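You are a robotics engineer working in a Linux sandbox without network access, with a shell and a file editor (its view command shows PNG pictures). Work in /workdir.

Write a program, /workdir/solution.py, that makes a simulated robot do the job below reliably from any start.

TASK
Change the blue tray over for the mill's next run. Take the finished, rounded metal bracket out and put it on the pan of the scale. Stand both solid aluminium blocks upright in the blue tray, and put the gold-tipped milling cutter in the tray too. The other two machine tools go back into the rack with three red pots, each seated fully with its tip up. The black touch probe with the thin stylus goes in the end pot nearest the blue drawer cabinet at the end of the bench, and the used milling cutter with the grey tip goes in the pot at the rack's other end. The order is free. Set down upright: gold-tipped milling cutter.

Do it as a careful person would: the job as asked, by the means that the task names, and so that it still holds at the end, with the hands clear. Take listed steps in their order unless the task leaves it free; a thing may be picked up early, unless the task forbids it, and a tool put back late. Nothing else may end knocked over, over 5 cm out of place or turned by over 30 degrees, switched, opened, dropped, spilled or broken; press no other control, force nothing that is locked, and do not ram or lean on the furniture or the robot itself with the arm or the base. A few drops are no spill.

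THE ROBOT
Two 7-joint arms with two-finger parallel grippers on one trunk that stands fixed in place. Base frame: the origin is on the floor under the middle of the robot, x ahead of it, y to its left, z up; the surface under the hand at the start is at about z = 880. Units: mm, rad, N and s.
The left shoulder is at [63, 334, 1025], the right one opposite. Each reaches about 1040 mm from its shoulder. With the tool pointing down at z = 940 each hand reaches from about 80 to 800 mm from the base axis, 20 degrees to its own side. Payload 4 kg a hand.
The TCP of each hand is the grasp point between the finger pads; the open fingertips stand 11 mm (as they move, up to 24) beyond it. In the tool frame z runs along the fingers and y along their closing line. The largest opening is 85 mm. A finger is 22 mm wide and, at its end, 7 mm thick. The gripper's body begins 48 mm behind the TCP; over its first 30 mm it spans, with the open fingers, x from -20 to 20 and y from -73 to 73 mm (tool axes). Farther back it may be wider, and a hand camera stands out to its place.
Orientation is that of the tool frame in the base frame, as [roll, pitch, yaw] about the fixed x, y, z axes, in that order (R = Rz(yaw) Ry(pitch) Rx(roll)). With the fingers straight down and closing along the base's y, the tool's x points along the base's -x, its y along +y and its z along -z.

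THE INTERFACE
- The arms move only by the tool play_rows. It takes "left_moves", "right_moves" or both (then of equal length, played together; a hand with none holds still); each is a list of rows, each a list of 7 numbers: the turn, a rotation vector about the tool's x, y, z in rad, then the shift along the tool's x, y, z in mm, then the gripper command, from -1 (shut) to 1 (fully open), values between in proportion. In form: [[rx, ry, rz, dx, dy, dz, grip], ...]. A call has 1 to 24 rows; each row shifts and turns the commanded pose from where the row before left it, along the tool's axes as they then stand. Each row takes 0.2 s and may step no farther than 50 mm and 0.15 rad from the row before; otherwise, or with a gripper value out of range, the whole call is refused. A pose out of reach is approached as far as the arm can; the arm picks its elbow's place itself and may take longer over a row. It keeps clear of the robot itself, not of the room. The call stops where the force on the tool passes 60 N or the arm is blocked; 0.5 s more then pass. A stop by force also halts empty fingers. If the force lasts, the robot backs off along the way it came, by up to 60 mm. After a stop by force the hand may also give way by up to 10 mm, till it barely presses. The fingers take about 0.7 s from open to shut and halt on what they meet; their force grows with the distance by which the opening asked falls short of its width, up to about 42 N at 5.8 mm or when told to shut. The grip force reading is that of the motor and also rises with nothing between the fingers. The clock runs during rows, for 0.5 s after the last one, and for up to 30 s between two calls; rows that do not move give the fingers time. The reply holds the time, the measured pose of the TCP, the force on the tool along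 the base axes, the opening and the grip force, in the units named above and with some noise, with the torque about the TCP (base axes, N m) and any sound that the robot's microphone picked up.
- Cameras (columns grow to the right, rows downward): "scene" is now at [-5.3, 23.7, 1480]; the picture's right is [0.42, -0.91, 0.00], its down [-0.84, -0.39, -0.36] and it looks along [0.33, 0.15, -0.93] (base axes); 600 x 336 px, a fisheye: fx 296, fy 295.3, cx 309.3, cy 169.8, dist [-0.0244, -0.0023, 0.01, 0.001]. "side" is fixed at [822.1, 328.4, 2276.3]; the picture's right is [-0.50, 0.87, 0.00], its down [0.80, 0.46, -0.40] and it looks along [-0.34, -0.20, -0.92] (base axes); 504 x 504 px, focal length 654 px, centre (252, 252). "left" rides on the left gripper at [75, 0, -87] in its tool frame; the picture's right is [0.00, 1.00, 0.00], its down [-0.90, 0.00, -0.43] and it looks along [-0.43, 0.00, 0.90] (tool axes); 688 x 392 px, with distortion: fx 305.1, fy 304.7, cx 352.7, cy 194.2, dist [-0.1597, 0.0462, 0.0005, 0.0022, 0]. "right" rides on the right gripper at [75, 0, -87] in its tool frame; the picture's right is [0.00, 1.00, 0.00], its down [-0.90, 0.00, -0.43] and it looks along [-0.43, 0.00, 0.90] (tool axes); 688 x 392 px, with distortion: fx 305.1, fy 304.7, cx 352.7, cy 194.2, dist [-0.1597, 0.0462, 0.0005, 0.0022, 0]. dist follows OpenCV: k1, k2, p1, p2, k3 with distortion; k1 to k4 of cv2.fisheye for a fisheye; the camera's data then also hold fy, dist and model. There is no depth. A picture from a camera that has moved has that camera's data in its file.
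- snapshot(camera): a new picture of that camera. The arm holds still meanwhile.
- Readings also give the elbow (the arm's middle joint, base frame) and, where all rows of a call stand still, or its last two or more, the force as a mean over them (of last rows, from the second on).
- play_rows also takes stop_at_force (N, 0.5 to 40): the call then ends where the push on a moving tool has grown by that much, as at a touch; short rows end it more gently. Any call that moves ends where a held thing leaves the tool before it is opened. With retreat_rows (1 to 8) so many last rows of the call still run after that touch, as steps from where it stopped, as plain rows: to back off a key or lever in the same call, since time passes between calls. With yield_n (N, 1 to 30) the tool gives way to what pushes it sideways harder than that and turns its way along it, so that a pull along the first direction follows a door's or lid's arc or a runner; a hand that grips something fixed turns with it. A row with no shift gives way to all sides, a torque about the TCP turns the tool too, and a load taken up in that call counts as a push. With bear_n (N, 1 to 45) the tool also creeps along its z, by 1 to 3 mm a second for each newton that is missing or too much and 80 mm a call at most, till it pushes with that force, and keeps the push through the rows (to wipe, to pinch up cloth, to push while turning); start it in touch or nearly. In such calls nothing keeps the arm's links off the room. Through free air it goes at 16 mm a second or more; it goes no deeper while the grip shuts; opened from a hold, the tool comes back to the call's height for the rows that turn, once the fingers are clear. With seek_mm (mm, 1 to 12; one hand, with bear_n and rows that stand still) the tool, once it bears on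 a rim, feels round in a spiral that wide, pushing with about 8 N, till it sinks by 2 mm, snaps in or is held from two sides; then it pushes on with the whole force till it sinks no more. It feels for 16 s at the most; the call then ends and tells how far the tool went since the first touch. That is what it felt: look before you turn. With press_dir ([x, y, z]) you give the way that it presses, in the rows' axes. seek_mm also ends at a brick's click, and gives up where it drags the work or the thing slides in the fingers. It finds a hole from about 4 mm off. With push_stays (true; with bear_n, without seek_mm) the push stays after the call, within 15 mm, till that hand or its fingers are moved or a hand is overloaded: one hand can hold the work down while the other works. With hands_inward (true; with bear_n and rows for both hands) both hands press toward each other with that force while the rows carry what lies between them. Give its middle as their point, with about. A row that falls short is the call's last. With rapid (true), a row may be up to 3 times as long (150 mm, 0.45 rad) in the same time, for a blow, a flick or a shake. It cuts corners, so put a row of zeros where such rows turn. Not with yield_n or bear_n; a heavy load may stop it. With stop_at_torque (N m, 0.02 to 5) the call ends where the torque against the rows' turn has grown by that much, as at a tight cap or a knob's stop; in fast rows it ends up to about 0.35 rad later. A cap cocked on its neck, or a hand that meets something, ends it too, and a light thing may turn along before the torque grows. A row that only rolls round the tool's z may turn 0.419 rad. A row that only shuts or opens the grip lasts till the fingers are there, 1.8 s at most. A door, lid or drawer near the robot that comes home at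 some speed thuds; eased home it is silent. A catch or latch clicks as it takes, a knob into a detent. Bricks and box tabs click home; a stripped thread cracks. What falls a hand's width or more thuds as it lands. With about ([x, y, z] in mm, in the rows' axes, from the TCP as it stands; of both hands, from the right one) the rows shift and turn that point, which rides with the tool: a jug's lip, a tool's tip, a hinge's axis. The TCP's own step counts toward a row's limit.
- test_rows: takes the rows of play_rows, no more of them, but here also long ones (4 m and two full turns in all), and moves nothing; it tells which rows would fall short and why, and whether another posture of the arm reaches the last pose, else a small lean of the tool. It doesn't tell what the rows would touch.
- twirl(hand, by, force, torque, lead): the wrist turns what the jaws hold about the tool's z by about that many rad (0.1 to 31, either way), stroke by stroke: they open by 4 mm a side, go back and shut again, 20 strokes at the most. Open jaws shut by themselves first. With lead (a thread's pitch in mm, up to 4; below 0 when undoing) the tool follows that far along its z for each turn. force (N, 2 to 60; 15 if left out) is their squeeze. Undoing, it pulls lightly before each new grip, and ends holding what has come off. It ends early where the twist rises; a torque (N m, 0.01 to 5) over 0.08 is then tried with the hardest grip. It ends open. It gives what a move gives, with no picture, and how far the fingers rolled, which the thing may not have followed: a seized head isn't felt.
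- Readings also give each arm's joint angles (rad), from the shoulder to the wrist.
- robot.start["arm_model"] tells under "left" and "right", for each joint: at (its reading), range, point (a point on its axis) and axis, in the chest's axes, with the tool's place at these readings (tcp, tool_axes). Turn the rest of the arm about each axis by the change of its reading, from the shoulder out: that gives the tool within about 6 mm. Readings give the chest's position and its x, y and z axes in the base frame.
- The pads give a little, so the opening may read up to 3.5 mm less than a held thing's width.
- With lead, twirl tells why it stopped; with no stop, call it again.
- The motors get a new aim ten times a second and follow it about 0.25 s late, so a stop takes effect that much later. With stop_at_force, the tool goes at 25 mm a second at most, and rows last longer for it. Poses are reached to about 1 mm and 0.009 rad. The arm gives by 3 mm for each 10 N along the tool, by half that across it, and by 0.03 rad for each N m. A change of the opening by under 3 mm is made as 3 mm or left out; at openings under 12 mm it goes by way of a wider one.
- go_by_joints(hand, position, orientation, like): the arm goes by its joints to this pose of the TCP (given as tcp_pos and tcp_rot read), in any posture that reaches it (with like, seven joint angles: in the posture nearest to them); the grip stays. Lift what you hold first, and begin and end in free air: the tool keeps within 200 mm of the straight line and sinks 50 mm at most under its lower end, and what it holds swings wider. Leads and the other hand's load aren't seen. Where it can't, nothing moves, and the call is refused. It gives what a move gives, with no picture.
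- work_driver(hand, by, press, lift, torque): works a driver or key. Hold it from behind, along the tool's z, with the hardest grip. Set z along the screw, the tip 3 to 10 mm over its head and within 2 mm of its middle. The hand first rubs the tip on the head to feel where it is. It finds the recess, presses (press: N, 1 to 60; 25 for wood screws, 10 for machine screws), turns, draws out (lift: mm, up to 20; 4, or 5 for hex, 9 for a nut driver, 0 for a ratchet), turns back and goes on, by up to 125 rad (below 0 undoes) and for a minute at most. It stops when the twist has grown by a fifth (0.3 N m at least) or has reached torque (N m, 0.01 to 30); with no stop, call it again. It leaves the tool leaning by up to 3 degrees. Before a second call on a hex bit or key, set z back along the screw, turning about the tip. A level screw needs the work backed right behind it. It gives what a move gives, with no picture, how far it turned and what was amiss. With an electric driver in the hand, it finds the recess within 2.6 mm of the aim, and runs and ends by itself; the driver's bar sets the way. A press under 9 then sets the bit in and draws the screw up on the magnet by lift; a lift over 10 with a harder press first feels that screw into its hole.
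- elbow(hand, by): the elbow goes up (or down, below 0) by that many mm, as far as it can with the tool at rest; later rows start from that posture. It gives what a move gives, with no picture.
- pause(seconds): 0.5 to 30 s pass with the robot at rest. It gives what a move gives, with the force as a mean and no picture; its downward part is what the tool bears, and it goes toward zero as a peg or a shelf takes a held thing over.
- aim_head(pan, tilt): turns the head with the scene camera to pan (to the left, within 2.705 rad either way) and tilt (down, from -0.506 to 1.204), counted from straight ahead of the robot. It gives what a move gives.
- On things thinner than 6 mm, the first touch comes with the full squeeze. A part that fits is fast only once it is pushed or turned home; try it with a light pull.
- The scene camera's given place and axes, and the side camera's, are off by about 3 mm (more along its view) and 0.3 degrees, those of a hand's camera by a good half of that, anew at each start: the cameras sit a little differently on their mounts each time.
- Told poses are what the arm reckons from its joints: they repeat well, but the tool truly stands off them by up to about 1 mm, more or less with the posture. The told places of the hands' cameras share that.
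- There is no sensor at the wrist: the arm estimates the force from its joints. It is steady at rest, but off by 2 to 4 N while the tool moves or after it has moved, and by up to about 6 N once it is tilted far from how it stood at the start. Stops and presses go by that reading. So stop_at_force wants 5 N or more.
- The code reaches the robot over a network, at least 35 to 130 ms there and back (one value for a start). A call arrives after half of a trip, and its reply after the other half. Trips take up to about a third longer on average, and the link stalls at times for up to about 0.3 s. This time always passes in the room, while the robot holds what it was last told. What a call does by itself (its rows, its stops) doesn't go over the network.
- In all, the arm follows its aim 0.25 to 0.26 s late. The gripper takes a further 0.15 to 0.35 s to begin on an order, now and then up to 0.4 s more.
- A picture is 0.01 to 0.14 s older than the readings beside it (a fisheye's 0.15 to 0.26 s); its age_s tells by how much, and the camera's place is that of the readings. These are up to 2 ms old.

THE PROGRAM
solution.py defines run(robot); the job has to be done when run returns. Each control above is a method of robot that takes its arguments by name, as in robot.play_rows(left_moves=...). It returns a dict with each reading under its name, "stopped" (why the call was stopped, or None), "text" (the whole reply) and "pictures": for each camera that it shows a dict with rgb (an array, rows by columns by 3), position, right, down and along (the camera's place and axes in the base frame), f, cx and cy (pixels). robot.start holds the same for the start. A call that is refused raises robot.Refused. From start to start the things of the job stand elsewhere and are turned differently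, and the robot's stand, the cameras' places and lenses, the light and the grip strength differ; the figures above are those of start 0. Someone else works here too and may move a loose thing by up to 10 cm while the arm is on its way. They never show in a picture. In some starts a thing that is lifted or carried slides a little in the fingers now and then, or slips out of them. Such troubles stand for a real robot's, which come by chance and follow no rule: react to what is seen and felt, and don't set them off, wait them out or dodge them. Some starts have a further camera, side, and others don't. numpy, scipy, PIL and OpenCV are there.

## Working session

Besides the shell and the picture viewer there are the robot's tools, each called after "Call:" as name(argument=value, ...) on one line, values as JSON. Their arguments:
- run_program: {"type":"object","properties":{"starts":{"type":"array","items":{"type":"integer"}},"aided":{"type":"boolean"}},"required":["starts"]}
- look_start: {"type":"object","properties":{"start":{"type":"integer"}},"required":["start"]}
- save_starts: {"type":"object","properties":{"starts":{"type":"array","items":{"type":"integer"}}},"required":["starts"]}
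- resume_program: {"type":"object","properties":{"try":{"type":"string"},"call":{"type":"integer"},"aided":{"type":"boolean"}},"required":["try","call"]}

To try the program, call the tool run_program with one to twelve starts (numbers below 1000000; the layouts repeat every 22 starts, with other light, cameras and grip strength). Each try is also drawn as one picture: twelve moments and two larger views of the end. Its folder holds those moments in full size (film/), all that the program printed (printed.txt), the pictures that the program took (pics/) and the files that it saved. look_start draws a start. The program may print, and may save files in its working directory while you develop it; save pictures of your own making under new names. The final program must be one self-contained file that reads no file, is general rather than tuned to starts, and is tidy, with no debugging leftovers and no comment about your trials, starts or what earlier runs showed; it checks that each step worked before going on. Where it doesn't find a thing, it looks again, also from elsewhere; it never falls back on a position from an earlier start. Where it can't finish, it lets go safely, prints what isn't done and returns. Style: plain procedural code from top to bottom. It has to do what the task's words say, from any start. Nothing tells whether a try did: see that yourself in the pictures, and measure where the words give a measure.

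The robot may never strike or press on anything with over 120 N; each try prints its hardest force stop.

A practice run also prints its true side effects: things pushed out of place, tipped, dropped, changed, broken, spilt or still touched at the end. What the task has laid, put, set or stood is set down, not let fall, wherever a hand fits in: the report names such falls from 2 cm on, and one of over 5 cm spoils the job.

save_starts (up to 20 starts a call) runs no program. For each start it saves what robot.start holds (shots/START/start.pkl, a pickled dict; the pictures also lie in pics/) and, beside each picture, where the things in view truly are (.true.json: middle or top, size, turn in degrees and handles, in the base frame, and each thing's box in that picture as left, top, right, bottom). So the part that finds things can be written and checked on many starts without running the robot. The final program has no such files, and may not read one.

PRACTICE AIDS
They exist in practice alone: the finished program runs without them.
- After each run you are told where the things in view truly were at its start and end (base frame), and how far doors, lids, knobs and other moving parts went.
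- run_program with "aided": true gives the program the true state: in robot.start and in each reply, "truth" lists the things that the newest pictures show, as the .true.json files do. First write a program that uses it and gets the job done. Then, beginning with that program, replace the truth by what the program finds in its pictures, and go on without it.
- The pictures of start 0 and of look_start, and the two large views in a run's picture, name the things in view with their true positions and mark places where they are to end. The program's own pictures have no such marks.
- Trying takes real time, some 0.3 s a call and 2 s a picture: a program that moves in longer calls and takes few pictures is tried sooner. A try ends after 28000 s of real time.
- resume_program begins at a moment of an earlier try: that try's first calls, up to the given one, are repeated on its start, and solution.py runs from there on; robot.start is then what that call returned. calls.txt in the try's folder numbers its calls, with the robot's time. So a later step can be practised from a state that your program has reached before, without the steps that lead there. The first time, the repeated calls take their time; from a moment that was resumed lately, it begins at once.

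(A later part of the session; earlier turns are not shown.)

Call:
run_program(starts=[600,601,602,603,604,605,606,607,608,609,610,611])

```text
start 600: the program ran to its end; ended at 466 s after 194 calls; force stops 0; side effects: none; picture: runs/024_start600/film.png
truly, at the start (base frame, mm): milled bracket middle [470.0, -113.0, 932.0], turned 90.0 degrees; parts scale pan top [480.0, 417.0, 985.0], turned 90.0 degrees; aluminium block middle [279.0, 76.0, 930.0], turned 90.0 degrees; parts tray top [470.0, -113.0, 884.0], turned 92.0 degrees; aluminium block middle [468.0, 117.0, 930.0], turned 0.0 degrees; used milling cutter middle [642.0, -17.0, 951.0], turned -171.0 degrees; right tool rack pot top [240.0, -80.0, 892.0], turned 90.0 degrees; touch probe middle [616.0, 122.0, 958.0], turned -11.0 degrees; left tool rack pot top [240.0, -320.0, 892.0], turned 90.0 degrees; gold-tipped milling cutter middle [240.0, -200.0, 964.0], turned 90.0 degrees; parts tray middle [470.0, -113.0, 910.0], turned 92.0 degrees; parts scale middle [500.0, 417.0, 1090.0], turned 90.0 degrees; oil brush middle [280.0, -550.0, 979.0], turned 90.0 degrees
truly, at the end (base frame, mm): milled bracket middle [483.0, 410.0, 1033.0], turned 91.0 degrees; parts scale pan top [480.0, 417.0, 985.0], turned 90.0 degrees; aluminium block middle [476.0, -212.0, 934.0], turned 2.0 degrees; parts tray top [470.0, -113.0, 884.0], turned 92.0 degrees; aluminium block middle [465.0, -19.0, 934.0], turned 2.0 degrees; used milling cutter middle [240.0, -82.0, 964.0], turned 159.0 degrees; right tool rack pot top [240.0, -80.0, 892.0], turned 90.0 degrees; touch probe middle [238.0, -321.0, 971.0], turned -130.0 degrees; left tool rack pot top [240.0, -320.0, 892.0],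 turned 90.0 degrees; gold-tipped milling cutter middle [509.0, -111.0, 955.0], turned 63.0 degrees; oil brush middle [280.0, -550.0, 979.0], turned 90.0 degrees; brush pot middle [280.0, -550.0, 935.0], turned 90.0 degrees; measuring jug middle [300.0, -750.0, 952.0], turned 110.0 degrees; lid middle [310.0, -960.0, 1063.0], turned 90.0 degrees
truly, parts that move: height gauge slider slides from 0 (shut) to 160 (open) mm: 2.3 at the start, 2.3 to 2.3 on the way, 2.3 at the end; parts scale tare button slides from 0 (shut) to 2 (open) mm: -0 at the start, -0 to -0 on the way, -0 at the end
The tray is changed over.

start 601: the program ran to its end; ended at 460 s after 193 calls; force stops 0; side effects: none; picture: runs/024_start601/film.png
truly, at the start (base frame, mm): milled bracket middle [520.0, 26.0, 932.0], turned 90.0 degrees; parts scale pan top [530.0, 556.0, 985.0], turned 90.0 degrees; aluminium block middle [319.0, 251.0, 930.0], turned 136.0 degrees; parts tray top [520.0, 26.0, 884.0], turned 92.0 degrees; aluminium block middle [503.0, 271.0, 930.0], turned -97.0 degrees; used milling cutter middle [740.0, 33.0, 951.0], turned 71.0 degrees; right tool rack pot top [290.0, 70.0, 892.0], turned 90.0 degrees; touch probe middle [608.0, 324.0, 958.0], turned 89.0 degrees; left tool rack pot top [290.0, -170.0, 892.0], turned 90.0 degrees; gold-tipped milling cutter middle [290.0, -50.0, 964.0], turned 90.0 degrees; parts tray middle [520.0, 26.0, 910.0], turned 92.0 degrees; parts scale middle [550.0, 556.0, 1090.0], turned 90.0 degrees; oil brush middle [330.0, -400.0, 979.0], turned 90.0 degrees; oil dish middle [500.0, -380.0, 898.0], turned 90.0 degrees
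truly, at the end (base frame, mm): milled bracket middle [529.0, 548.0, 1033.0], turned 91.0 degrees; parts scale pan top [530.0, 556.0, 985.0], turned 90.0 degrees; aluminium block middle [521.0, -76.0, 934.0], turned -178.0 degrees; parts tray top [520.0, 26.0, 884.0], turned 92.0 degrees; aluminium block middle [515.0, 126.0, 934.0], turned -178.0 degrees; used milling cutter middle [290.0, 72.0, 964.0], turned 12.0 degrees; right tool rack pot top [290.0, 70.0, 892.0], turned 90.0 degrees; touch probe middle [289.0, -170.0, 971.0], turned -31.0 degrees; left tool rack pot top [290.0, -170.0, 892.0], turned 90.0 degrees; gold-tipped milling cutter middle [557.0, 30.0, 955.0], turned 152.0 degrees; lid middle [360.0, -810.0, 1063.0], turned 90.0 degrees; measuring jug middle [350.0, -600.0, 952.0], turned 110.0 degrees; oil brush middle [330.0, -400.0, 979.0], turned 90.0 degrees; brush pot middle [330.0, -400.0, 935.0], turned 90.0 degrees; coolant concentrate bottle middle [360.0, -810.0, 974.0], turned 90.0 degrees
truly, parts that move: spray bottle trigger turns from 0 (shut) to 20 (open) degrees: -0 at the start, -0 to -0 on the way, -0 at the end; height gauge slider slides from 0 (shut) to 160 (open) mm: 2.3 at the start, 2.3 to 2.3 on the way, 2.3 at the end; parts scale tare button slides from 0 (shut) to 2 (open) mm: -0 at the start, -0 to -0 on the way, -0 at the end
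The tray is changed over.

start 602: the program ran to its end; ended at 470 s after 194 calls; force stops 0; side effects: none; picture: runs/024_start602/film.png
truly, at the start (base frame, mm): milled bracket middle [470.0, -141.0, 932.0], turned 90.0 degrees; parts scale pan top [480.0, 389.0, 985.0], turned 90.0 degrees; aluminium block middle [245.0, 97.0, 930.0], turned -131.0 degrees; parts tray top [470.0, -141.0, 884.0], turned 92.0 degrees; aluminium block middle [365.0, 145.0, 930.0], turned 90.0 degrees; used milling cutter middle [718.0, -130.0, 951.0], turned -179.0 degrees; right tool rack pot top [240.0, -80.0, 892.0], turned 90.0 degrees; touch probe middle [534.0, 86.0, 958.0], turned 178.0 degrees; left tool rack pot top [240.0, -320.0, 892.0], turned 90.0 degrees; gold-tipped milling cutter middle [240.0, -200.0, 964.0], turned 90.0 degrees; parts tray middle [470.0, -141.0, 910.0], turned 92.0 degrees; oil brush middle [280.0, -550.0, 979.0], turned 90.0 degrees; parts scale middle [500.0, 389.0, 1090.0], turned 90.0 degrees; brush pot middle [280.0, -550.0, 935.0], turned 90.0 degrees; oil dish middle [450.0, -530.0, 898.0], turned 90.0 degrees
truly, at the end (base frame, mm): milled bracket middle [479.0, 392.0, 1033.0], turned 90.0 degrees; parts scale pan top [480.0, 389.0, 985.0], turned 90.0 degrees; aluminium block middle [474.0, -239.0, 934.0], turned -178.0 degrees; parts tray top [470.0, -141.0, 884.0], turned 92.0 degrees; aluminium block middle [468.0, -43.0, 934.0], turned -178.0 degrees; used milling cutter middle [241.0, -79.0, 964.0], turned -57.0 degrees; right tool rack pot top [240.0, -80.0, 892.0], turned 90.0 degrees; touch probe middle [241.0, -318.0, 971.0], turned 88.0 degrees; left tool rack pot top [240.0, -320.0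, 892.0], turned 90.0 degrees; gold-tipped milling cutter middle [470.0, -142.0, 955.0], turned 92.0 degrees; oil brush middle [280.0, -550.0, 979.0], turned 90.0 degrees; brush pot middle [280.0, -550.0, 935.0], turned 90.0 degrees; measuring jug middle [300.0, -750.0, 952.0], turned 110.0 degrees; lid middle [310.0, -960.0, 1063.0], turned 90.0 degrees
truly, parts that move: height gauge slider slides from 0 (shut) to 160 (open) mm: 2.3 at the start, 2.3 to 2.3 on the way, 2.3 at the end; parts scale tare button slides from 0 (shut) to 2 (open) mm: -0 at the start, -0 to -0 on the way, -0 at the end
The tray is changed over.

start 603: the program ran to its end; ended at 564 s after 236 calls; force stops 0; side effects: none; picture: runs/024_start603/film.png
truly, at the start (base frame, mm): milled bracket middle [513.0, -200.0, 932.0], turned 90.0 degrees; parts scale pan top [523.0, 330.0, 985.0], turned 90.0 degrees; aluminium block middle [244.0, 156.0, 930.0], turned 43.0 degrees; parts tray top [513.0, -200.0, 884.0], turned 92.0 degrees; aluminium block middle [440.0, 94.0, 930.0], turned 168.0 degrees; used milling cutter middle [670.0, -74.0, 951.0], turned 3.0 degrees; right tool rack pot top [240.0, -80.0, 892.0], turned 90.0 degrees; touch probe middle [599.0, 100.0, 958.0], turned -119.0 degrees; left tool rack pot top [240.0, -320.0, 892.0], turned 90.0 degrees; gold-tipped milling cutter middle [240.0, -200.0, 964.0], turned 90.0 degrees; parts tray middle [513.0, -200.0, 910.0], turned 92.0 degrees; parts scale middle [543.0, 330.0, 1090.0], turned 90.0 degrees
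truly, at the end (base frame, mm): milled bracket middle [517.0, 328.0, 1033.0], turned -89.0 degrees; parts scale pan top [523.0, 330.0, 985.0], turned 90.0 degrees; aluminium block middle [517.0, -297.0, 934.0], turned 1.0 degrees; parts tray top [513.0, -200.0, 884.0], turned 92.0 degrees; aluminium block middle [510.0, -102.0, 934.0], turned -178.0 degrees; used milling cutter middle [241.0, -81.0, 964.0], turned -27.0 degrees; right tool rack pot top [240.0, -80.0, 892.0], turned 90.0 degrees; touch probe middle [241.0, -320.0, 971.0], turned -92.0 degrees; left tool rack pot top [240.0, -320.0, 892.0], turned 90.0 degrees; gold-tipped milling cutter middle [553.0, -204.0, 955.0], turned 32.0 degrees; oil brush middle [280.0, -550.0, 979.0], turned 90.0 degrees; brush pot middle [280.0, -550.0, 935.0], turned 90.0 degrees; measuring jug middle [300.0, -750.0, 952.0], turned 110.0 degrees; lid middle [310.0, -960.0, 1063.0], turned 90.0 degrees
truly, parts that move: height gauge slider slides from 0 (shut) to 160 (open) mm: 2.3 at the start, 2.3 to 2.3 on the way, 2.3 at the end; parts scale tare button slides from 0 (shut) to 2 (open) mm: -0 at the start, -0 to -0 on the way, -0 at the end
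The tray is changed over.

start 604: the program ran to its end; ended at 485 s after 193 calls; force stops 0; side effects: none; picture: runs/024_start604/film.png
truly, at the start (base frame, mm): milled bracket middle [544.0, -150.0, 932.0], turned 90.0 degrees; parts scale pan top [554.0, 380.0, 985.0], turned 90.0 degrees; aluminium block middle [329.0, 115.0, 930.0], turned 90.0 degrees; parts tray top [545.0, -150.0, 884.0], turned 92.0 degrees; aluminium block middle [563.0, 116.0, 930.0], turned -83.0 degrees; used milling cutter middle [855.0, -1.0, 951.0], turned -45.0 degrees; right tool rack pot top [390.0, -30.0, 892.0], turned 90.0 degrees; touch probe middle [691.0, 139.0, 958.0], turned -21.0 degrees; left tool rack pot top [390.0, -270.0, 892.0], turned 90.0 degrees; gold-tipped milling cutter middle [390.0, -150.0, 964.0], turned 90.0 degrees; oil brush middle [430.0, -500.0, 979.0], turned 90.0 degrees; brush pot middle [430.0, -500.0, 935.0], turned 90.0 degrees; measuring jug middle [450.0, -700.0, 952.0], turned 110.0 degrees; parts scale middle [574.0, 380.0, 1090.0], turned 90.0 degrees; lid middle [460.0, -910.0, 1063.0], turned 90.0 degrees; oil dish middle [600.0, -480.0, 898.0], turned 90.0 degrees
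truly, at the end (base frame, mm): milled bracket middle [555.0, 381.0, 1033.0], turned -89.0 degrees; parts scale pan top [554.0, 380.0, 985.0], turned 90.0 degrees; aluminium block middle [546.0, -250.0, 934.0], turned 2.0 degrees; parts tray top [545.0, -150.0, 884.0], turned 92.0 degrees; aluminium block middle [542.0, -50.0, 934.0], turned 2.0 degrees; used milling cutter middle [390.0, -29.0, 964.0], turned -104.0 degrees; right tool rack pot top [390.0, -30.0, 892.0], turned 90.0 degrees; touch probe middle [391.0, -270.0, 971.0], turned -81.0 degrees; left tool rack pot top [390.0, -270.0, 892.0], turned 90.0 degrees; gold-tipped milling cutter middle [508.0, -154.0, 955.0], turned 91.0 degrees; oil brush middle [430.0, -500.0, 979.0], turned 90.0 degrees
truly, parts that move: height gauge slider slides from 0 (shut) to 160 (open) mm: 2.3 at the start, 2.3 to 2.3 on the way, 2.3 at the end; parts scale tare button slides from 0 (shut) to 2 (open) mm: -0 at the start, -0 to -0 on the way, -0 at the end
The tray is changed over.

start 605: the program ran to its end; ended at 470 s after 188 calls; force stops 0; side effects: none; picture: runs/024_start605/film.png
truly, at the start (base frame, mm): milled bracket middle [470.0, -118.0, 932.0], turned 90.0 degrees; parts scale pan top [480.0, 412.0, 985.0], turned 90.0 degrees; aluminium block middle [234.0, 305.0, 930.0], turned 99.0 degrees; parts tray top [470.0, -118.0, 884.0], turned 92.0 degrees; aluminium block middle [449.0, 167.0, 930.0], turned 81.0 degrees; used milling cutter middle [740.0, -66.0, 951.0], turned 77.0 degrees; right tool rack pot top [240.0, -30.0, 892.0], turned 90.0 degrees; touch probe middle [682.0, 155.0, 958.0], turned 69.0 degrees; left tool rack pot top [240.0, -270.0,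 892.0], turned 90.0 degrees; gold-tipped milling cutter middle [240.0, -150.0, 964.0], turned 90.0 degrees; parts scale middle [500.0, 412.0, 1090.0], turned 90.0 degrees; parts tray middle [470.0, -118.0, 910.0], turned 92.0 degrees; parts scale tare button middle [644.0, 472.0, 944.0], slid to -0.0 (shut 0.0, open 2.0); oil brush middle [280.0, -500.0, 979.0], turned 90.0 degrees; brush pot middle [280.0, -500.0, 935.0], turned 90.0 degrees; oil dish middle [450.0, -480.0, 898.0], turned 90.0 degrees
truly, at the end (base frame, mm): milled bracket middle [491.0, 410.0, 1033.0], turned 90.0 degrees; parts scale pan top [480.0, 412.0, 985.0], turned 90.0 degrees; aluminium block middle [464.0, -23.0, 934.0], turned 2.0 degrees; aluminium block middle [479.0, -218.0, 934.0], turned 2.0 degrees; used milling cutter middle [240.0, -31.0, 964.0], turned -164.0 degrees; right tool rack pot top [240.0, -30.0, 892.0], turned 90.0 degrees; touch probe middle [240.0, -268.0, 971.0], turned -51.0 degrees; left tool rack pot top [240.0, -270.0, 892.0], turned 90.0 degrees; gold-tipped milling cutter middle [429.0, -119.0, 955.0], turned -28.0 degrees; oil brush middle [280.0, -500.0, 979.0], turned 90.0 degrees; measuring jug middle [300.0, -700.0, 952.0], turned 110.0 degrees; brush pot middle [280.0, -500.0, 935.0], turned 90.0 degrees; lid middle [310.0, -910.0, 1063.0], turned 90.0 degrees
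truly, parts that move: parts scale tare button slides from 0 (shut) to 2 (open) mm: -0 at the start, -0 to -0 on the way, -0 at the end; height gauge slider slides from 0 (shut) to 160 (open) mm: 2.3 at the start, 2.3 to 2.3 on the way, 2.3 at the end
The tray is changed over.

start 606: the program ran to its end; ended at 476 s after 187 calls; force stops 0; side effects: none; picture: runs/024_start606/film.png
truly, at the start (base frame, mm): milled bracket middle [507.0, -100.0, 932.0], turned 90.0 degrees; parts scale pan top [517.0, 430.0, 985.0], turned 90.0 degrees; aluminium block middle [329.0, -21.0, 930.0], turned -88.0 degrees; parts tray top [507.0, -100.0, 884.0], turned 92.0 degrees; aluminium block middle [317.0, 166.0, 930.0], turned 133.0 degrees; used milling cutter middle [727.0, -6.0, 951.0], turned -27.0 degrees; right tool rack pot top [240.0, 20.0, 892.0], turned 90.0 degrees; touch probe middle [660.0, 124.0, 958.0], turned 46.0 degrees; left tool rack pot top [240.0, -220.0, 892.0], turned 90.0 degrees; gold-tipped milling cutter middle [240.0, -100.0, 964.0], turned 90.0 degrees; parts tray middle [507.0, -100.0, 910.0], turned 92.0 degrees; oil brush middle [280.0, -450.0, 979.0], turned 90.0 degrees; brush pot middle [280.0, -450.0, 935.0], turned 90.0 degrees; oil dish middle [450.0, -430.0, 898.0], turned 90.0 degrees; parts scale middle [537.0, 430.0, 1090.0], turned 90.0 degrees
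truly, at the end (base frame, mm): milled bracket middle [511.0, 421.0, 1033.0], turned 90.0 degrees; parts scale pan top [517.0, 430.0, 985.0], turned 90.0 degrees; aluminium block middle [504.0, 0.0, 934.0], turned 2.0 degrees; parts tray top [507.0, -100.0, 884.0], turned 92.0 degrees; aluminium block middle [508.0, -196.0, 934.0], turned 3.0 degrees; used milling cutter middle [240.0, 22.0, 964.0], turned 4.0 degrees; right tool rack pot top [240.0, 20.0, 892.0], turned 90.0 degrees; touch probe middle [240.0, -219.0, 971.0], turned 167.0 degrees; left tool rack pot top [240.0, -220.0, 892.0], turned 90.0 degrees; gold-tipped milling cutter middle [544.0, -99.0, 955.0], turned 122.0 degrees; measuring jug middle [300.0, -650.0, 952.0], turned 110.0 degrees; oil brush middle [280.0, -450.0, 979.0], turned 90.0 degrees; lid middle [310.0, -860.0, 1063.0], turned 90.0 degrees; brush pot middle [280.0, -450.0, 935.0], turned 90.0 degrees; coolant concentrate bottle middle [310.0, -860.0, 974.0], turned 90.0 degrees
truly, parts that move: height gauge slider slides from 0 (shut) to 160 (open) mm: 2.3 at the start, 2.3 to 2.3 on the way, 2.3 at the end; parts scale tare button slides from 0 (shut) to 2 (open) mm: -0 at the start, -0 to -0 on the way, -0 at the end
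The tray is changed over.

start 607: the program ran to its end; ended at 465 s after 197 calls; force stops 0; side effects: none; picture: runs/024_start607/film.png
truly, at the start (base frame, mm): milled bracket middle [574.0, -250.0, 932.0], turned 90.0 degrees; parts scale pan top [584.0, 280.0, 985.0], turned 90.0 degrees; aluminium block middle [336.0, 109.0, 930.0], turned -56.0 degrees; parts tray top [574.0, -250.0, 884.0], turned 92.0 degrees; aluminium block middle [544.0, -7.0, 930.0], turned -145.0 degrees; used milling cutter middle [764.0, -119.0, 951.0], turned -105.0 degrees; right tool rack pot top [290.0, -130.0, 892.0], turned 90.0 degrees; touch probe middle [744.0, 53.0, 958.0], turned 124.0 degrees; left tool rack pot top [290.0, -370.0, 892.0], turned 90.0 degrees; gold-tipped milling cutter middle [290.0, -250.0, 964.0], turned 90.0 degrees; parts scale middle [604.0, 280.0, 1090.0], turned 90.0 degrees; parts tray middle [574.0, -250.0, 910.0], turned 92.0 degrees
truly, at the end (base frame, mm): milled bracket middle [607.0, 226.0, 1033.0], turned -121.0 degrees; parts scale pan top [584.0, 280.0, 985.0], turned 90.0 degrees; aluminium block middle [577.0, -346.0, 934.0], turned 2.0 degrees; parts tray top [574.0, -250.0, 884.0], turned 92.0 degrees; aluminium block middle [571.0, -154.0, 934.0], turned -178.0 degrees; used milling cutter middle [290.0, -131.0, 964.0], turned -166.0 degrees; right tool rack pot top [290.0, -130.0, 892.0], turned 90.0 degrees; touch probe middle [290.0, -370.0, 971.0], turned 123.0 degrees; left tool rack pot top [290.0, -370.0, 892.0], turned 90.0 degrees; gold-tipped milling cutter middle [577.0, -250.0, 955.0], turned 92.0 degrees; oil brush middle [330.0, -600.0, 979.0], turned 90.0 degrees; brush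 pot middle [330.0, -600.0, 935.0], turned 90.0 degrees; measuring jug middle [350.0, -800.0, 952.0], turned 110.0 degrees
truly, parts that move: height gauge slider slides from 0 (shut) to 160 (open) mm: 2.3 at the start, 2.3 to 2.3 on the way, 2.3 at the end; parts scale tare button slides from 0 (shut) to 2 (open) mm: -0 at the start, -0 to -0 on the way, -0 at the end
The tray is changed over.

start 608: the program ran to its end; ended at 807 s after 298 calls; force stops 0; side effects: none; picture: runs/024_start608/film.png
truly, at the start (base frame, mm): milled bracket middle [675.0, -200.0, 932.0], turned 90.0 degrees; parts scale pan top [685.0, 330.0, 985.0], turned 90.0 degrees; aluminium block middle [421.0, 115.0, 930.0], turned 91.0 degrees; parts tray top [675.0, -200.0, 884.0], turned 92.0 degrees; aluminium block middle [563.0, 37.0, 930.0], turned 85.0 degrees; used milling cutter middle [906.0, -171.0, 951.0], turned -116.0 degrees; right tool rack pot top [390.0, -80.0, 892.0], turned 90.0 degrees; touch probe middle [853.0, -45.0, 958.0], turned -139.0 degrees; left tool rack pot top [390.0, -320.0, 892.0], turned 90.0 degrees; gold-tipped milling cutter middle [390.0, -200.0, 964.0], turned 90.0 degrees; oil brush middle [430.0, -550.0, 979.0], turned 90.0 degrees; brush pot middle [430.0, -550.0, 935.0], turned 90.0 degrees; parts tray middle [675.0, -200.0, 910.0], turned 92.0 degrees; oil dish middle [600.0, -530.0, 898.0], turned 90.0 degrees; parts scale middle [705.0, 330.0, 1090.0], turned 90.0 degrees
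truly, at the end (base frame, mm): milled bracket middle [710.0, 275.0, 1033.0], turned 61.0 degrees; parts scale pan top [685.0, 330.0, 985.0], turned 90.0 degrees; aluminium block middle [675.0, -298.0, 934.0], turned 3.0 degrees; parts tray top [675.0, -200.0, 884.0], turned 92.0 degrees; aluminium block middle [657.0, -99.0, 934.0], turned 2.0 degrees; used milling cutter middle [389.0, -79.0, 964.0], turned -55.0 degrees; right tool rack pot top [390.0, -80.0, 892.0], turned 90.0 degrees; touch probe middle [391.0, -320.0, 971.0], turned 132.0 degrees; left tool rack pot top [390.0, -320.0, 892.0], turned 90.0 degrees; gold-tipped milling cutter middle [677.0, -198.0, 955.0], turned 92.0 degrees; oil brush middle [430.0, -550.0, 979.0], turned 90.0 degrees; brush pot middle [430.0, -550.0, 935.0], turned 90.0 degrees
truly, parts that move: parts scale tare button slides from 0 (shut) to 2 (open) mm: -0 at the start, -0 to -0 on the way, -0 at the end; height gauge slider slides from 0 (shut) to 160 (open) mm: 2.3 at the start, 2.3 to 2.3 on the way, 2.3 at the end
The tray is changed over.

start 609: the program ran to its end; ended at 446 s after 186 calls; force stops 0; side effects: none; picture: runs/024_start609/film.png
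truly, at the start (base frame, mm): milled bracket middle [470.0, -150.0, 932.0], turned 90.0 degrees; parts scale pan top [480.0, 380.0, 985.0], turned 90.0 degrees; aluminium block middle [255.0, 115.0, 930.0], turned 90.0 degrees; parts tray top [470.0, -150.0, 884.0], turned 92.0 degrees; aluminium block middle [425.0, 115.0, 930.0], turned 90.0 degrees; used milling cutter middle [650.0, -100.0, 951.0], turned 90.0 degrees; right tool rack pot top [240.0, -30.0, 892.0], turned 90.0 degrees; touch probe middle [605.0, 115.0, 958.0], turned 90.0 degrees; left tool rack pot top [240.0, -270.0, 892.0], turned 90.0 degrees; gold-tipped milling cutter middle [240.0, -150.0, 964.0], turned 90.0 degrees; parts tray middle [470.0, -150.0, 910.0], turned 92.0 degrees; parts scale middle [500.0, 380.0, 1090.0], turned 90.0 degrees; oil brush middle [280.0, -500.0, 979.0], turned 90.0 degrees; brush pot middle [280.0, -500.0, 935.0], turned 90.0 degrees; oil dish middle [450.0, -480.0, 898.0], turned 90.0 degrees
truly, at the end (base frame, mm): milled bracket middle [479.0, 377.0, 1033.0], turned 91.0 degrees; parts scale pan top [480.0, 380.0, 985.0], turned 90.0 degrees; aluminium block middle [469.0, -53.0, 934.0], turned 2.0 degrees; aluminium block middle [480.0, -245.0, 934.0], turned 2.0 degrees; used milling cutter middle [239.0, -30.0, 964.0], turned -180.0 degrees; right tool rack pot top [240.0, -30.0, 892.0], turned 90.0 degrees; touch probe middle [240.0, -270.0, 971.0], turned 150.0 degrees; left tool rack pot top [240.0, -270.0, 892.0], turned 90.0 degrees; gold-tipped milling cutter middle [471.0, -148.0, 955.0], turned 92.0 degrees; oil brush middle [280.0, -500.0, 979.0], turned 90.0 degrees; measuring jug middle [300.0, -700.0, 952.0], turned 110.0 degrees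; brush pot middle [280.0, -500.0, 935.0], turned 90.0 degrees; lid middle [310.0, -910.0, 1063.0], turned 90.0 degrees
truly, parts that move: height gauge slider slides from 0 (shut) to 160 (open) mm: 0.5 at the start, 0.5 to 0.5 on the way, 0.5 at the end; parts scale tare button slides from 0 (shut) to 2 (open) mm: -0 at the start, -0 to -0 on the way, -0 at the end
The tray is changed over.

start 610: the program ran to its end; ended at 589 s after 221 calls; force stops 0; side effects: none; picture: runs/024_start610/film.png
truly, at the start (base frame, mm): milled bracket middle [527.0, -50.0, 932.0], turned 90.0 degrees; parts scale pan top [537.0, 480.0, 985.0], turned 90.0 degrees; aluminium block middle [291.0, 416.0, 930.0], turned 124.0 degrees; parts tray top [527.0, -50.0, 884.0], turned 92.0 degrees; aluminium block middle [499.0, 242.0, 930.0], turned 27.0 degrees; used milling cutter middle [755.0, 21.0, 951.0], turned 103.0 degrees; right tool rack pot top [240.0, 70.0, 892.0], turned 90.0 degrees; touch probe middle [671.0, 275.0, 958.0], turned 179.0 degrees; left tool rack pot top [240.0, -170.0, 892.0], turned 90.0 degrees; gold-tipped milling cutter middle [240.0, -50.0, 964.0], turned 90.0 degrees; parts tray middle [527.0, -50.0, 910.0], turned 92.0 degrees; parts scale middle [557.0, 480.0, 1090.0], turned 90.0 degrees; oil brush middle [280.0, -400.0, 979.0], turned 90.0 degrees; brush pot middle [280.0, -400.0, 935.0], turned 90.0 degrees; oil dish middle [450.0, -380.0, 898.0], turned 90.0 degrees
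truly, at the end (base frame, mm): milled bracket middle [540.0, 483.0, 1033.0], turned 90.0 degrees; parts scale pan top [537.0, 480.0, 985.0], turned 90.0 degrees; aluminium block middle [526.0, 49.0, 934.0], turned -178.0 degrees; aluminium block middle [535.0, -147.0, 934.0], turned 2.0 degrees; used milling cutter middle [241.0, 69.0, 964.0], turned -17.0 degrees; right tool rack pot top [240.0, 70.0, 892.0], turned 90.0 degrees; touch probe middle [242.0, -171.0, 971.0], turned 29.0 degrees; left tool rack pot top [240.0, -170.0, 892.0], turned 90.0 degrees; gold-tipped milling cutter middle [489.0, -51.0, 955.0], turned 32.0 degrees; lid middle [310.0, -810.0, 1063.0], turned 90.0 degrees; measuring jug middle [300.0, -600.0, 952.0], turned 110.0 degrees; oil brush middle [280.0, -400.0, 979.0], turned 90.0 degrees; coolant concentrate bottle middle [310.0, -810.0, 974.0], turned 90.0 degrees; brush pot middle [280.0, -400.0, 935.0], turned 90.0 degrees
truly, parts that move: height gauge slider slides from 0 (shut) to 160 (open) mm: 2.3 at the start, 2.3 to 2.3 on the way, 2.3 at the end; parts scale tare button slides from 0 (shut) to 2 (open) mm: -0 at the start, -0 to -0 on the way, -0 at the end
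The tray is changed over.

start 611: the program ran to its end; ended at 670 s after 287 calls; force stops 0; side effects: none; picture: runs/024_start611/film.png
truly, at the start (base frame, mm): milled bracket middle [567.0, -200.0, 932.0], turned 90.0 degrees; parts scale pan top [577.0, 330.0, 985.0], turned 90.0 degrees; aluminium block middle [290.0, 139.0, 930.0], turned 43.0 degrees; parts tray top [567.0, -200.0, 884.0], turned 92.0 degrees; aluminium block middle [454.0, 65.0, 930.0], turned -179.0 degrees; used milling cutter middle [753.0, -130.0, 951.0], turned -178.0 degrees; right tool rack pot top [290.0, -80.0, 892.0], turned 90.0 degrees; touch probe middle [641.0, 62.0, 958.0], turned 169.0 degrees; left tool rack pot top [290.0, -320.0, 892.0], turned 90.0 degrees; gold-tipped milling cutter middle [290.0, -200.0, 964.0], turned 90.0 degrees; parts tray middle [567.0, -200.0, 910.0], turned 92.0 degrees; oil brush middle [330.0, -550.0, 979.0], turned 90.0 degrees; parts scale middle [597.0, 330.0, 1090.0], turned 90.0 degrees; brush pot middle [330.0, -550.0, 935.0], turned 90.0 degrees; oil dish middle [500.0, -530.0, 898.0], turned 90.0 degrees
truly, at the end (base frame, mm): milled bracket middle [573.0, 329.0, 1033.0], turned -88.0 degrees; parts scale pan top [577.0, 330.0, 985.0], turned 90.0 degrees; aluminium block middle [572.0, -294.0, 934.0], turned 2.0 degrees; parts tray top [567.0, -200.0, 884.0], turned 92.0 degrees; aluminium block middle [563.0, -101.0, 934.0], turned -178.0 degrees; used milling cutter middle [291.0, -79.0, 964.0], turned 155.0 degrees; right tool rack pot top [290.0, -80.0, 892.0], turned 90.0 degrees; touch probe middle [292.0, -320.0, 971.0], turned 111.0 degrees; left tool rack pot top [290.0, -320.0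, 892.0], turned 90.0 degrees; gold-tipped milling cutter middle [568.0, -197.0, 955.0], turned 92.0 degrees; oil brush middle [330.0, -550.0, 979.0], turned 90.0 degrees; brush pot middle [330.0, -550.0, 935.0], turned 90.0 degrees; measuring jug middle [350.0, -750.0, 952.0], turned 110.0 degrees
truly, parts that move: height gauge slider slides from 0 (shut) to 160 (open) mm: 2.3 at the start, 2.3 to 2.3 on the way, 2.3 at the end; parts scale tare button slides from 0 (shut) to 2 (open) mm: -0 at the start, -0 to -0 on the way, -0 at the end
The tray is changed over.
```

```bash
cd /workdir; cp solution.py dev/solution_final_v24.py; cp -r dev dev_v24; cat > /tmp/ends.py <<'EOF'
import sys, glob, cv2, numpy as np
fs = sorted(glob.glob('/workdir/runs/%s_start*/film.png' % sys.argv[1]))
tiles = []
for f in fs:
    im = cv2.imread(f)[617:, :640]
    t = im[40:370, 60:620].copy(); cv2.putText(t, f.split('/')[-2], (5, 18), 0, 0.6, (255, 255, 255), 2); tiles.append(t)
while len(tiles) % 3: tiles.append(np.zeros_like(tiles[0]))
cv2.imwrite('/tmp/v/a.png', np.vstack([np.hstack(tiles[i:i + 3]) for i in range(0, len(tiles), 3)]))
EOF
mkdir -p /tmp/v; python3 /tmp/ends.py 024; head -30 runs/024_start611/calls.txt | cut -c1-200
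```

```text
1 1.5 s aim_head
2 1.6 s snapshot
3 7.9 s go_by_joints
4 10.0 s go_by_joints
5 12.2 s go_by_joints
6 14.1 s go_by_joints
7 16.4 s go_by_joints
8 18.8 s go_by_joints
9 21.1 s go_by_joints
10 23.4 s go_by_joints
11 25.7 s go_by_joints
12 27.9 s go_by_joints
13 30.5 s go_by_joints
14 33.1 s go_by_joints
15 33.4 s snapshot
16 36.1 s go_by_joints
17 38.7 s go_by_joints
18 38.8 s snapshot
19 40.2 s aim_head
20 42.8 s go_by_joints
21 45.5 s go_by_joints
22 48.1 s go_by_joints
23 50.7 s go_by_joints
24 50.8 s snapshot
25 53.8 s go_by_joints
26 54.0 s snapshot
27 84.4 s go_by_joints
28 86.7 s go_by_joints
29 89.1 s go_by_joints
30 89.2 s snapshot
```

View /tmp/v/a.png

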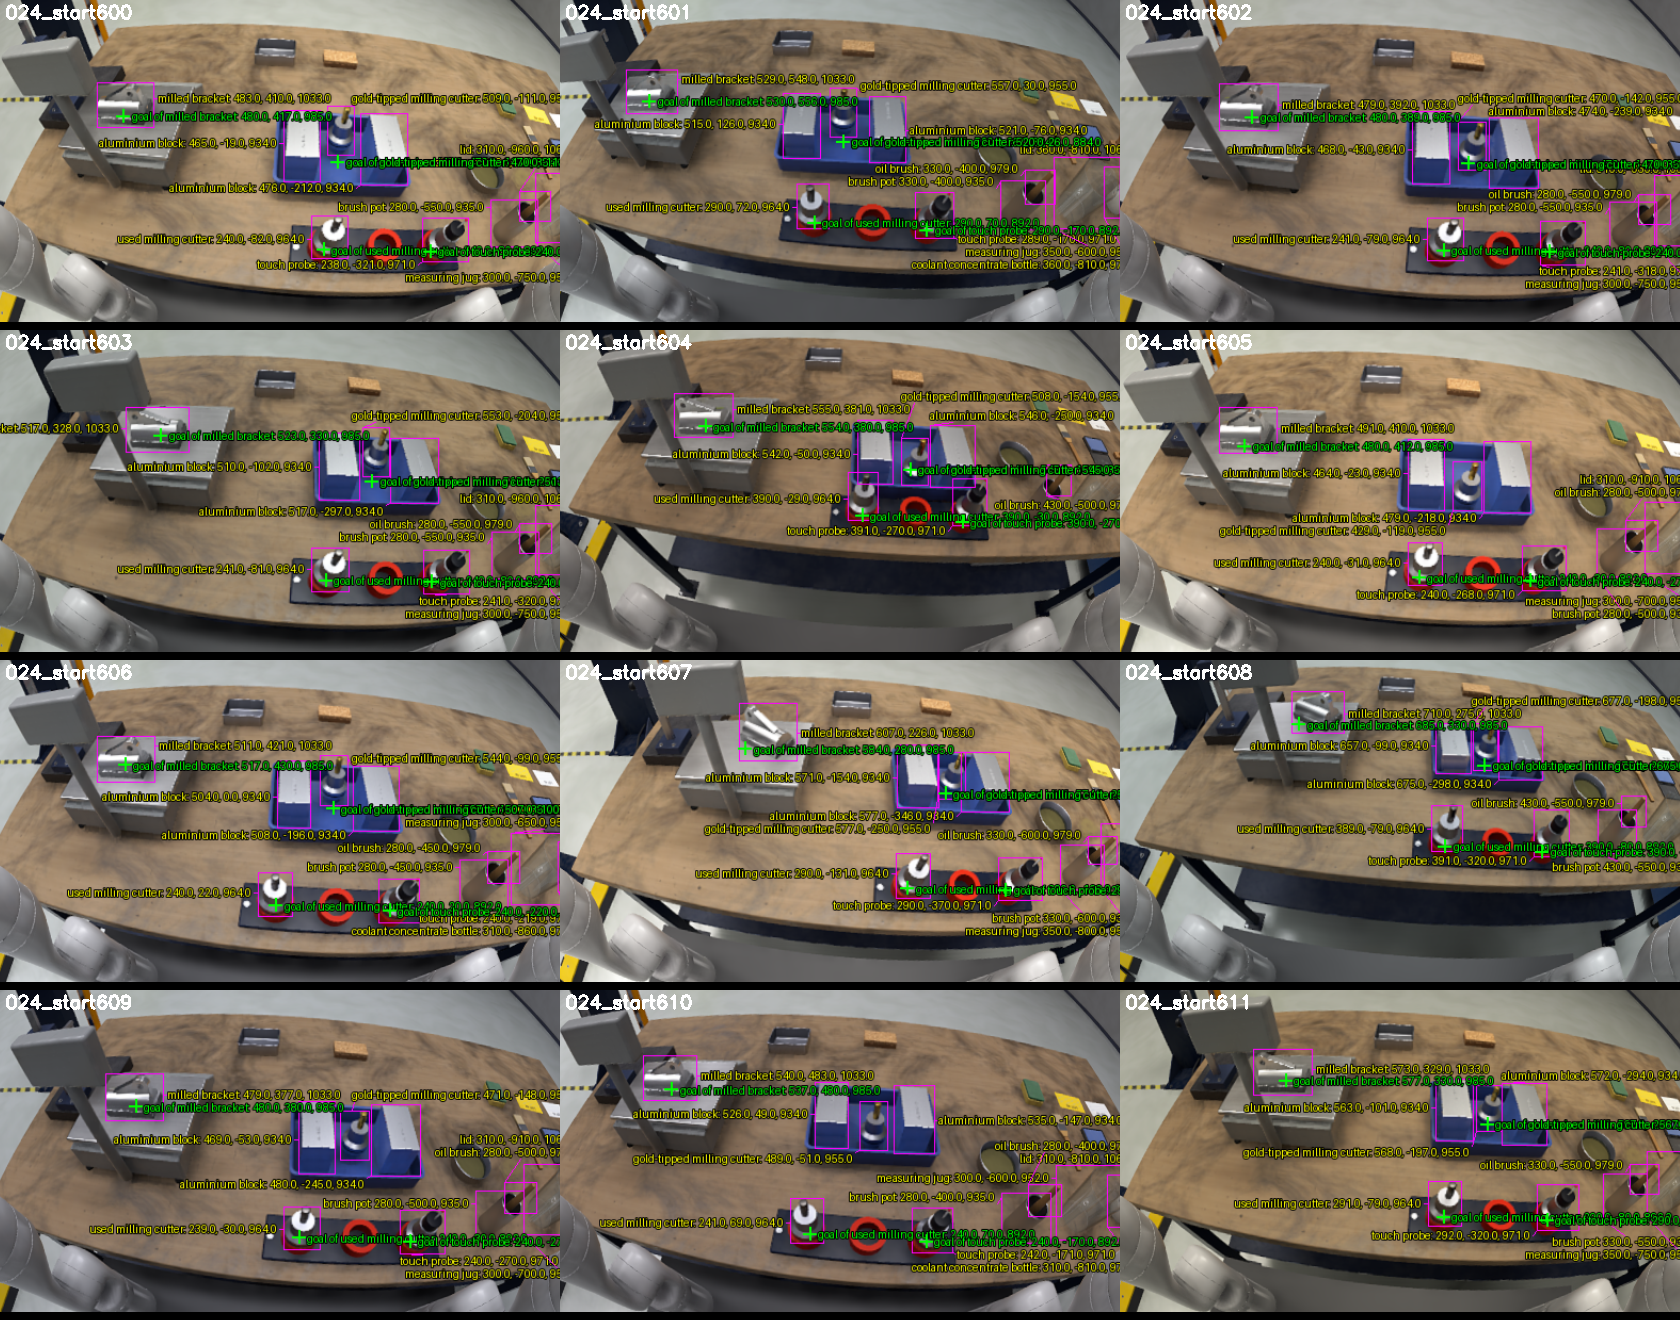

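```bash
cd /workdir; ls runs/024_start611 runs/024_start611/pics | head -20; ls runs/024_start611/pics | wc -l; cat runs/024_start611/pics/$(ls runs/024_start611/pics | grep json | sed -n 5p) | head -c 700; echo; for s in 603 608 610 611 600; do echo "$s: $(awk '{c=substr($4,1,1); printf "%s", c}' runs/024_start$s/calls.txt | sed 's/gg*/G/g')"; done
```

```text
runs/024_start611:
calls.txt
film
film.png
pics
printed.txt
solution.py

runs/024_start611/pics:
000_left.json
000_left.png
000_right.json
000_right.png
000_scene.json
000_scene.png
000_side.json
000_side.png
002_scene.json
002_scene.png
020_left.json
110
{"position": [6.3, 42.6, 1499.9], "right": [0.5645, -0.8254, 0.0], "down": [-0.6467, -0.4422, -0.6215], "along": [0.513, 0.3508, -0.7834], "f": 296.0, "cx": 309.3, "cy": 169.8, "fy": 295.3, "dist": [-0.0244, -0.0023, 0.01, 0.001], "model": "fisheye", "age_s": 0.197}
603: asGsGsaGsGsGsGspppspppppppppppsGsGspppspppspppppsGsGsGspppspppspppppppsGsGsGspppspppspppppppsGsGspppspppppppppsGsGspppsppppsGsGspppspppspppppsGsGspppspppssppppppsGs
608: asGsGsaGssGsGsGspppspppppsGsGsGspppspppsppppppppsGsGspppspppspppppppsGsGsGspppspppsppppppppsGsGspppsppppppppppsGsGspppspppspppppsGsGspppspppsppppppsGsGspppsppppppppppsGsGspppsppppppppppsGsGspppspppsspppppppsGs
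610: asGsGsaGsGsGsGspppspppppppppsGsGspppspppspppppsGsGsGspppspppspppppppsGsGspppspppppppppsGsGspppspppsppppppsGsGspppspppssppppppsGsGsGspppsppppspppppppsGs
611: asGsGsaGsGsGsGspppsppppppppppsGsGsGspppspppspppppsGsGsGspppspppspppppsGsGsGsGspppspppspppppppsGsGsGsGspppspppppsGsGsGsGspppsppppsppppppppsGsGsGspppspppssppppppsGsGsGsG
600: asGsGsaGsGsGsGspppspppppppppsGsGspppspppspppppsGsGspppspppspppppsGsGsGspppspppspppppppsGsGsGspppsppppspppppppsGsGspppspppssppppppsGs
```

```bash
cd /workdir; cat /tmp/slips.py; python3 /tmp/slips.py 2>&1 | tail -70 | cut -c1-170
```

```text
import glob,re,sys
import numpy as np
for f in sorted(glob.glob('/workdir/runs/01[0-79]_*/log.txt')+glob.glob('/workdir/runs/02*/log.txt')):
    L=open(f).read().split('\n'); shut=None; done=False
    for i,l in enumerate(L):
        w=l.split()
        if len(w)>1 and w[1]=='shut': shut=int(w[0]); done=False; n=0; zs=l
        if len(w)>1 and w[1]=='move': n+=1
        if '!! lost' in l and not done:
            done=True
            name=' '.join(l.split('lost')[1].split('[')[0].split())
            p=np.array(re.findall(r'-?\d+\.?\d*',l.split('[',1)[1])[:3],float) if '[' in l else 0
            nxt=[m for m in L[i:i+25] if (' near '+name in m or ' far '+name in m)][:2]
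            sc=[float(re.search(r'score (-?[\d.]+)',m).group(1)) for m in nxt if 'score' in m]
            print(f.split('/')[3],name.ljust(12),'t',int(w[0])-shut,'leg',n,p.round(),'after',sc)
014_start201 bracket      t 2 leg 1 [472.   3. 952.] after [0.56, 0.56]
014_start209 bracket      t 2 leg 1 [ 470. -119.  953.] after [0.62, 0.62]
014_start209 probe        t 14 leg 4 [ 238. -271.  956.] after [0.56, 0.56]
014_start209 gold         t 2 leg 1 [ 241. -152.  969.] after [0.72, 0.72]
016_start234 bracket      t 2 leg 1 [716.  40. 939.] after [0.57, 0.57]
016_start234 gold         t 2 leg 1 [ 388. -199.  953.] after [0.5, 0.5]
016_start234 probe        t 4 leg 1 [ 853.  -44. 1060.] after [0.58, 0.58]
016_start234 probe        t 3 leg 1 [ 855.  -35. 1014.] after [0.01, 0.15]
017_start221 probe        t 10 leg 3 [ 321.  227. 1058.] after [-0.09, 0.29]
017_start221 probe        t 37 leg 18 [ 287.   67. 1059.] after [0.02, 0.2]
017_start223 probe        t 2 leg 1 [244. 416. 942.] after [0.48, 0.48]
019_start301 used         t 2 leg 1 [654. -98. 950.] after [0.59, 0.59]
019_start301 used         t 10 leg 4 [243. -28. 995.] after [0.27, 0.5]
019_start301 used         t 2 leg 1 [260. -65. 975.] after [0.46, 0.46]
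019_start302 used         t 2 leg 1 [756.  26. 945.] after [0.61, 0.61]
019_start302 used         t 8 leg 3 [256.  67. 972.] after [0.32, 0.34]
019_start302 second block t 2 leg 1 [498. 247. 941.] after [0.67, 0.67]
019_start302 second block t 2 leg 1 [493. 253. 966.] after [0.7, 0.7]
019_start305 first block  t 2 leg 1 [378. 191. 958.] after [0.7, 0.7]
019_start306 used         t 2 leg 1 [663.  73. 942.] after [0.59, 0.59]
019_start306 used         t 18 leg 7 [ 241.   19. 1014.] after [0.63, 0.63]
019_start306 probe        t 3 leg 1 [ 557.  239. 1002.] after [-0.03, 0.24]
019_start310 gold         t 1 leg 1 [ 338. -203.  941.] after [0.72, 0.72]
020_start400 first block  t 3 leg 1 [418. 216. 955.] after [0.74, 0.74]
020_start400 used         t 2 leg 1 [721. 144. 954.] after [-0.05, 0.72]
020_start401 probe        t 2 leg 1 [637. 146. 946.] after [0.61, 0.61]
020_start405 used         t 2 leg 1 [403.  31. 934.] after [0.62, 0.62]
020_start406 used         t 11 leg 3 [528. 137. 905.] after [0.7, 0.7]
021_start508 bracket      t 2 leg 1 [ 571. -145.  981.] after [0.62, 0.62]
021_start510 probe        t 7 leg 2 [ 391. -272.  962.] after [0.3, 0.63]
021_start510 gold         t 2 leg 1 [ 391. -149.  949.] after [0.53, 0.56]
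021_start511 first block  t 3 leg 1 [375.  52. 963.] after [0.69, 0.69]
021_start511 probe        t 2 leg 1 [638. 146. 947.] after [0.0, 0.29]
023_start408 second block t 2 leg 1 [399. 143. 963.] after [0.76, 0.76]
023_start409 used         t 2 leg 1 [ 765. -117.  947.] after [0.01, 0.29]
023_start410 gold         t 2 leg 1 [ 392. -200.  969.] after [0.01, 0.66]
023_start410 used         t 8 leg 2 [505. -60. 973.] after [0.05, 0.33]
```

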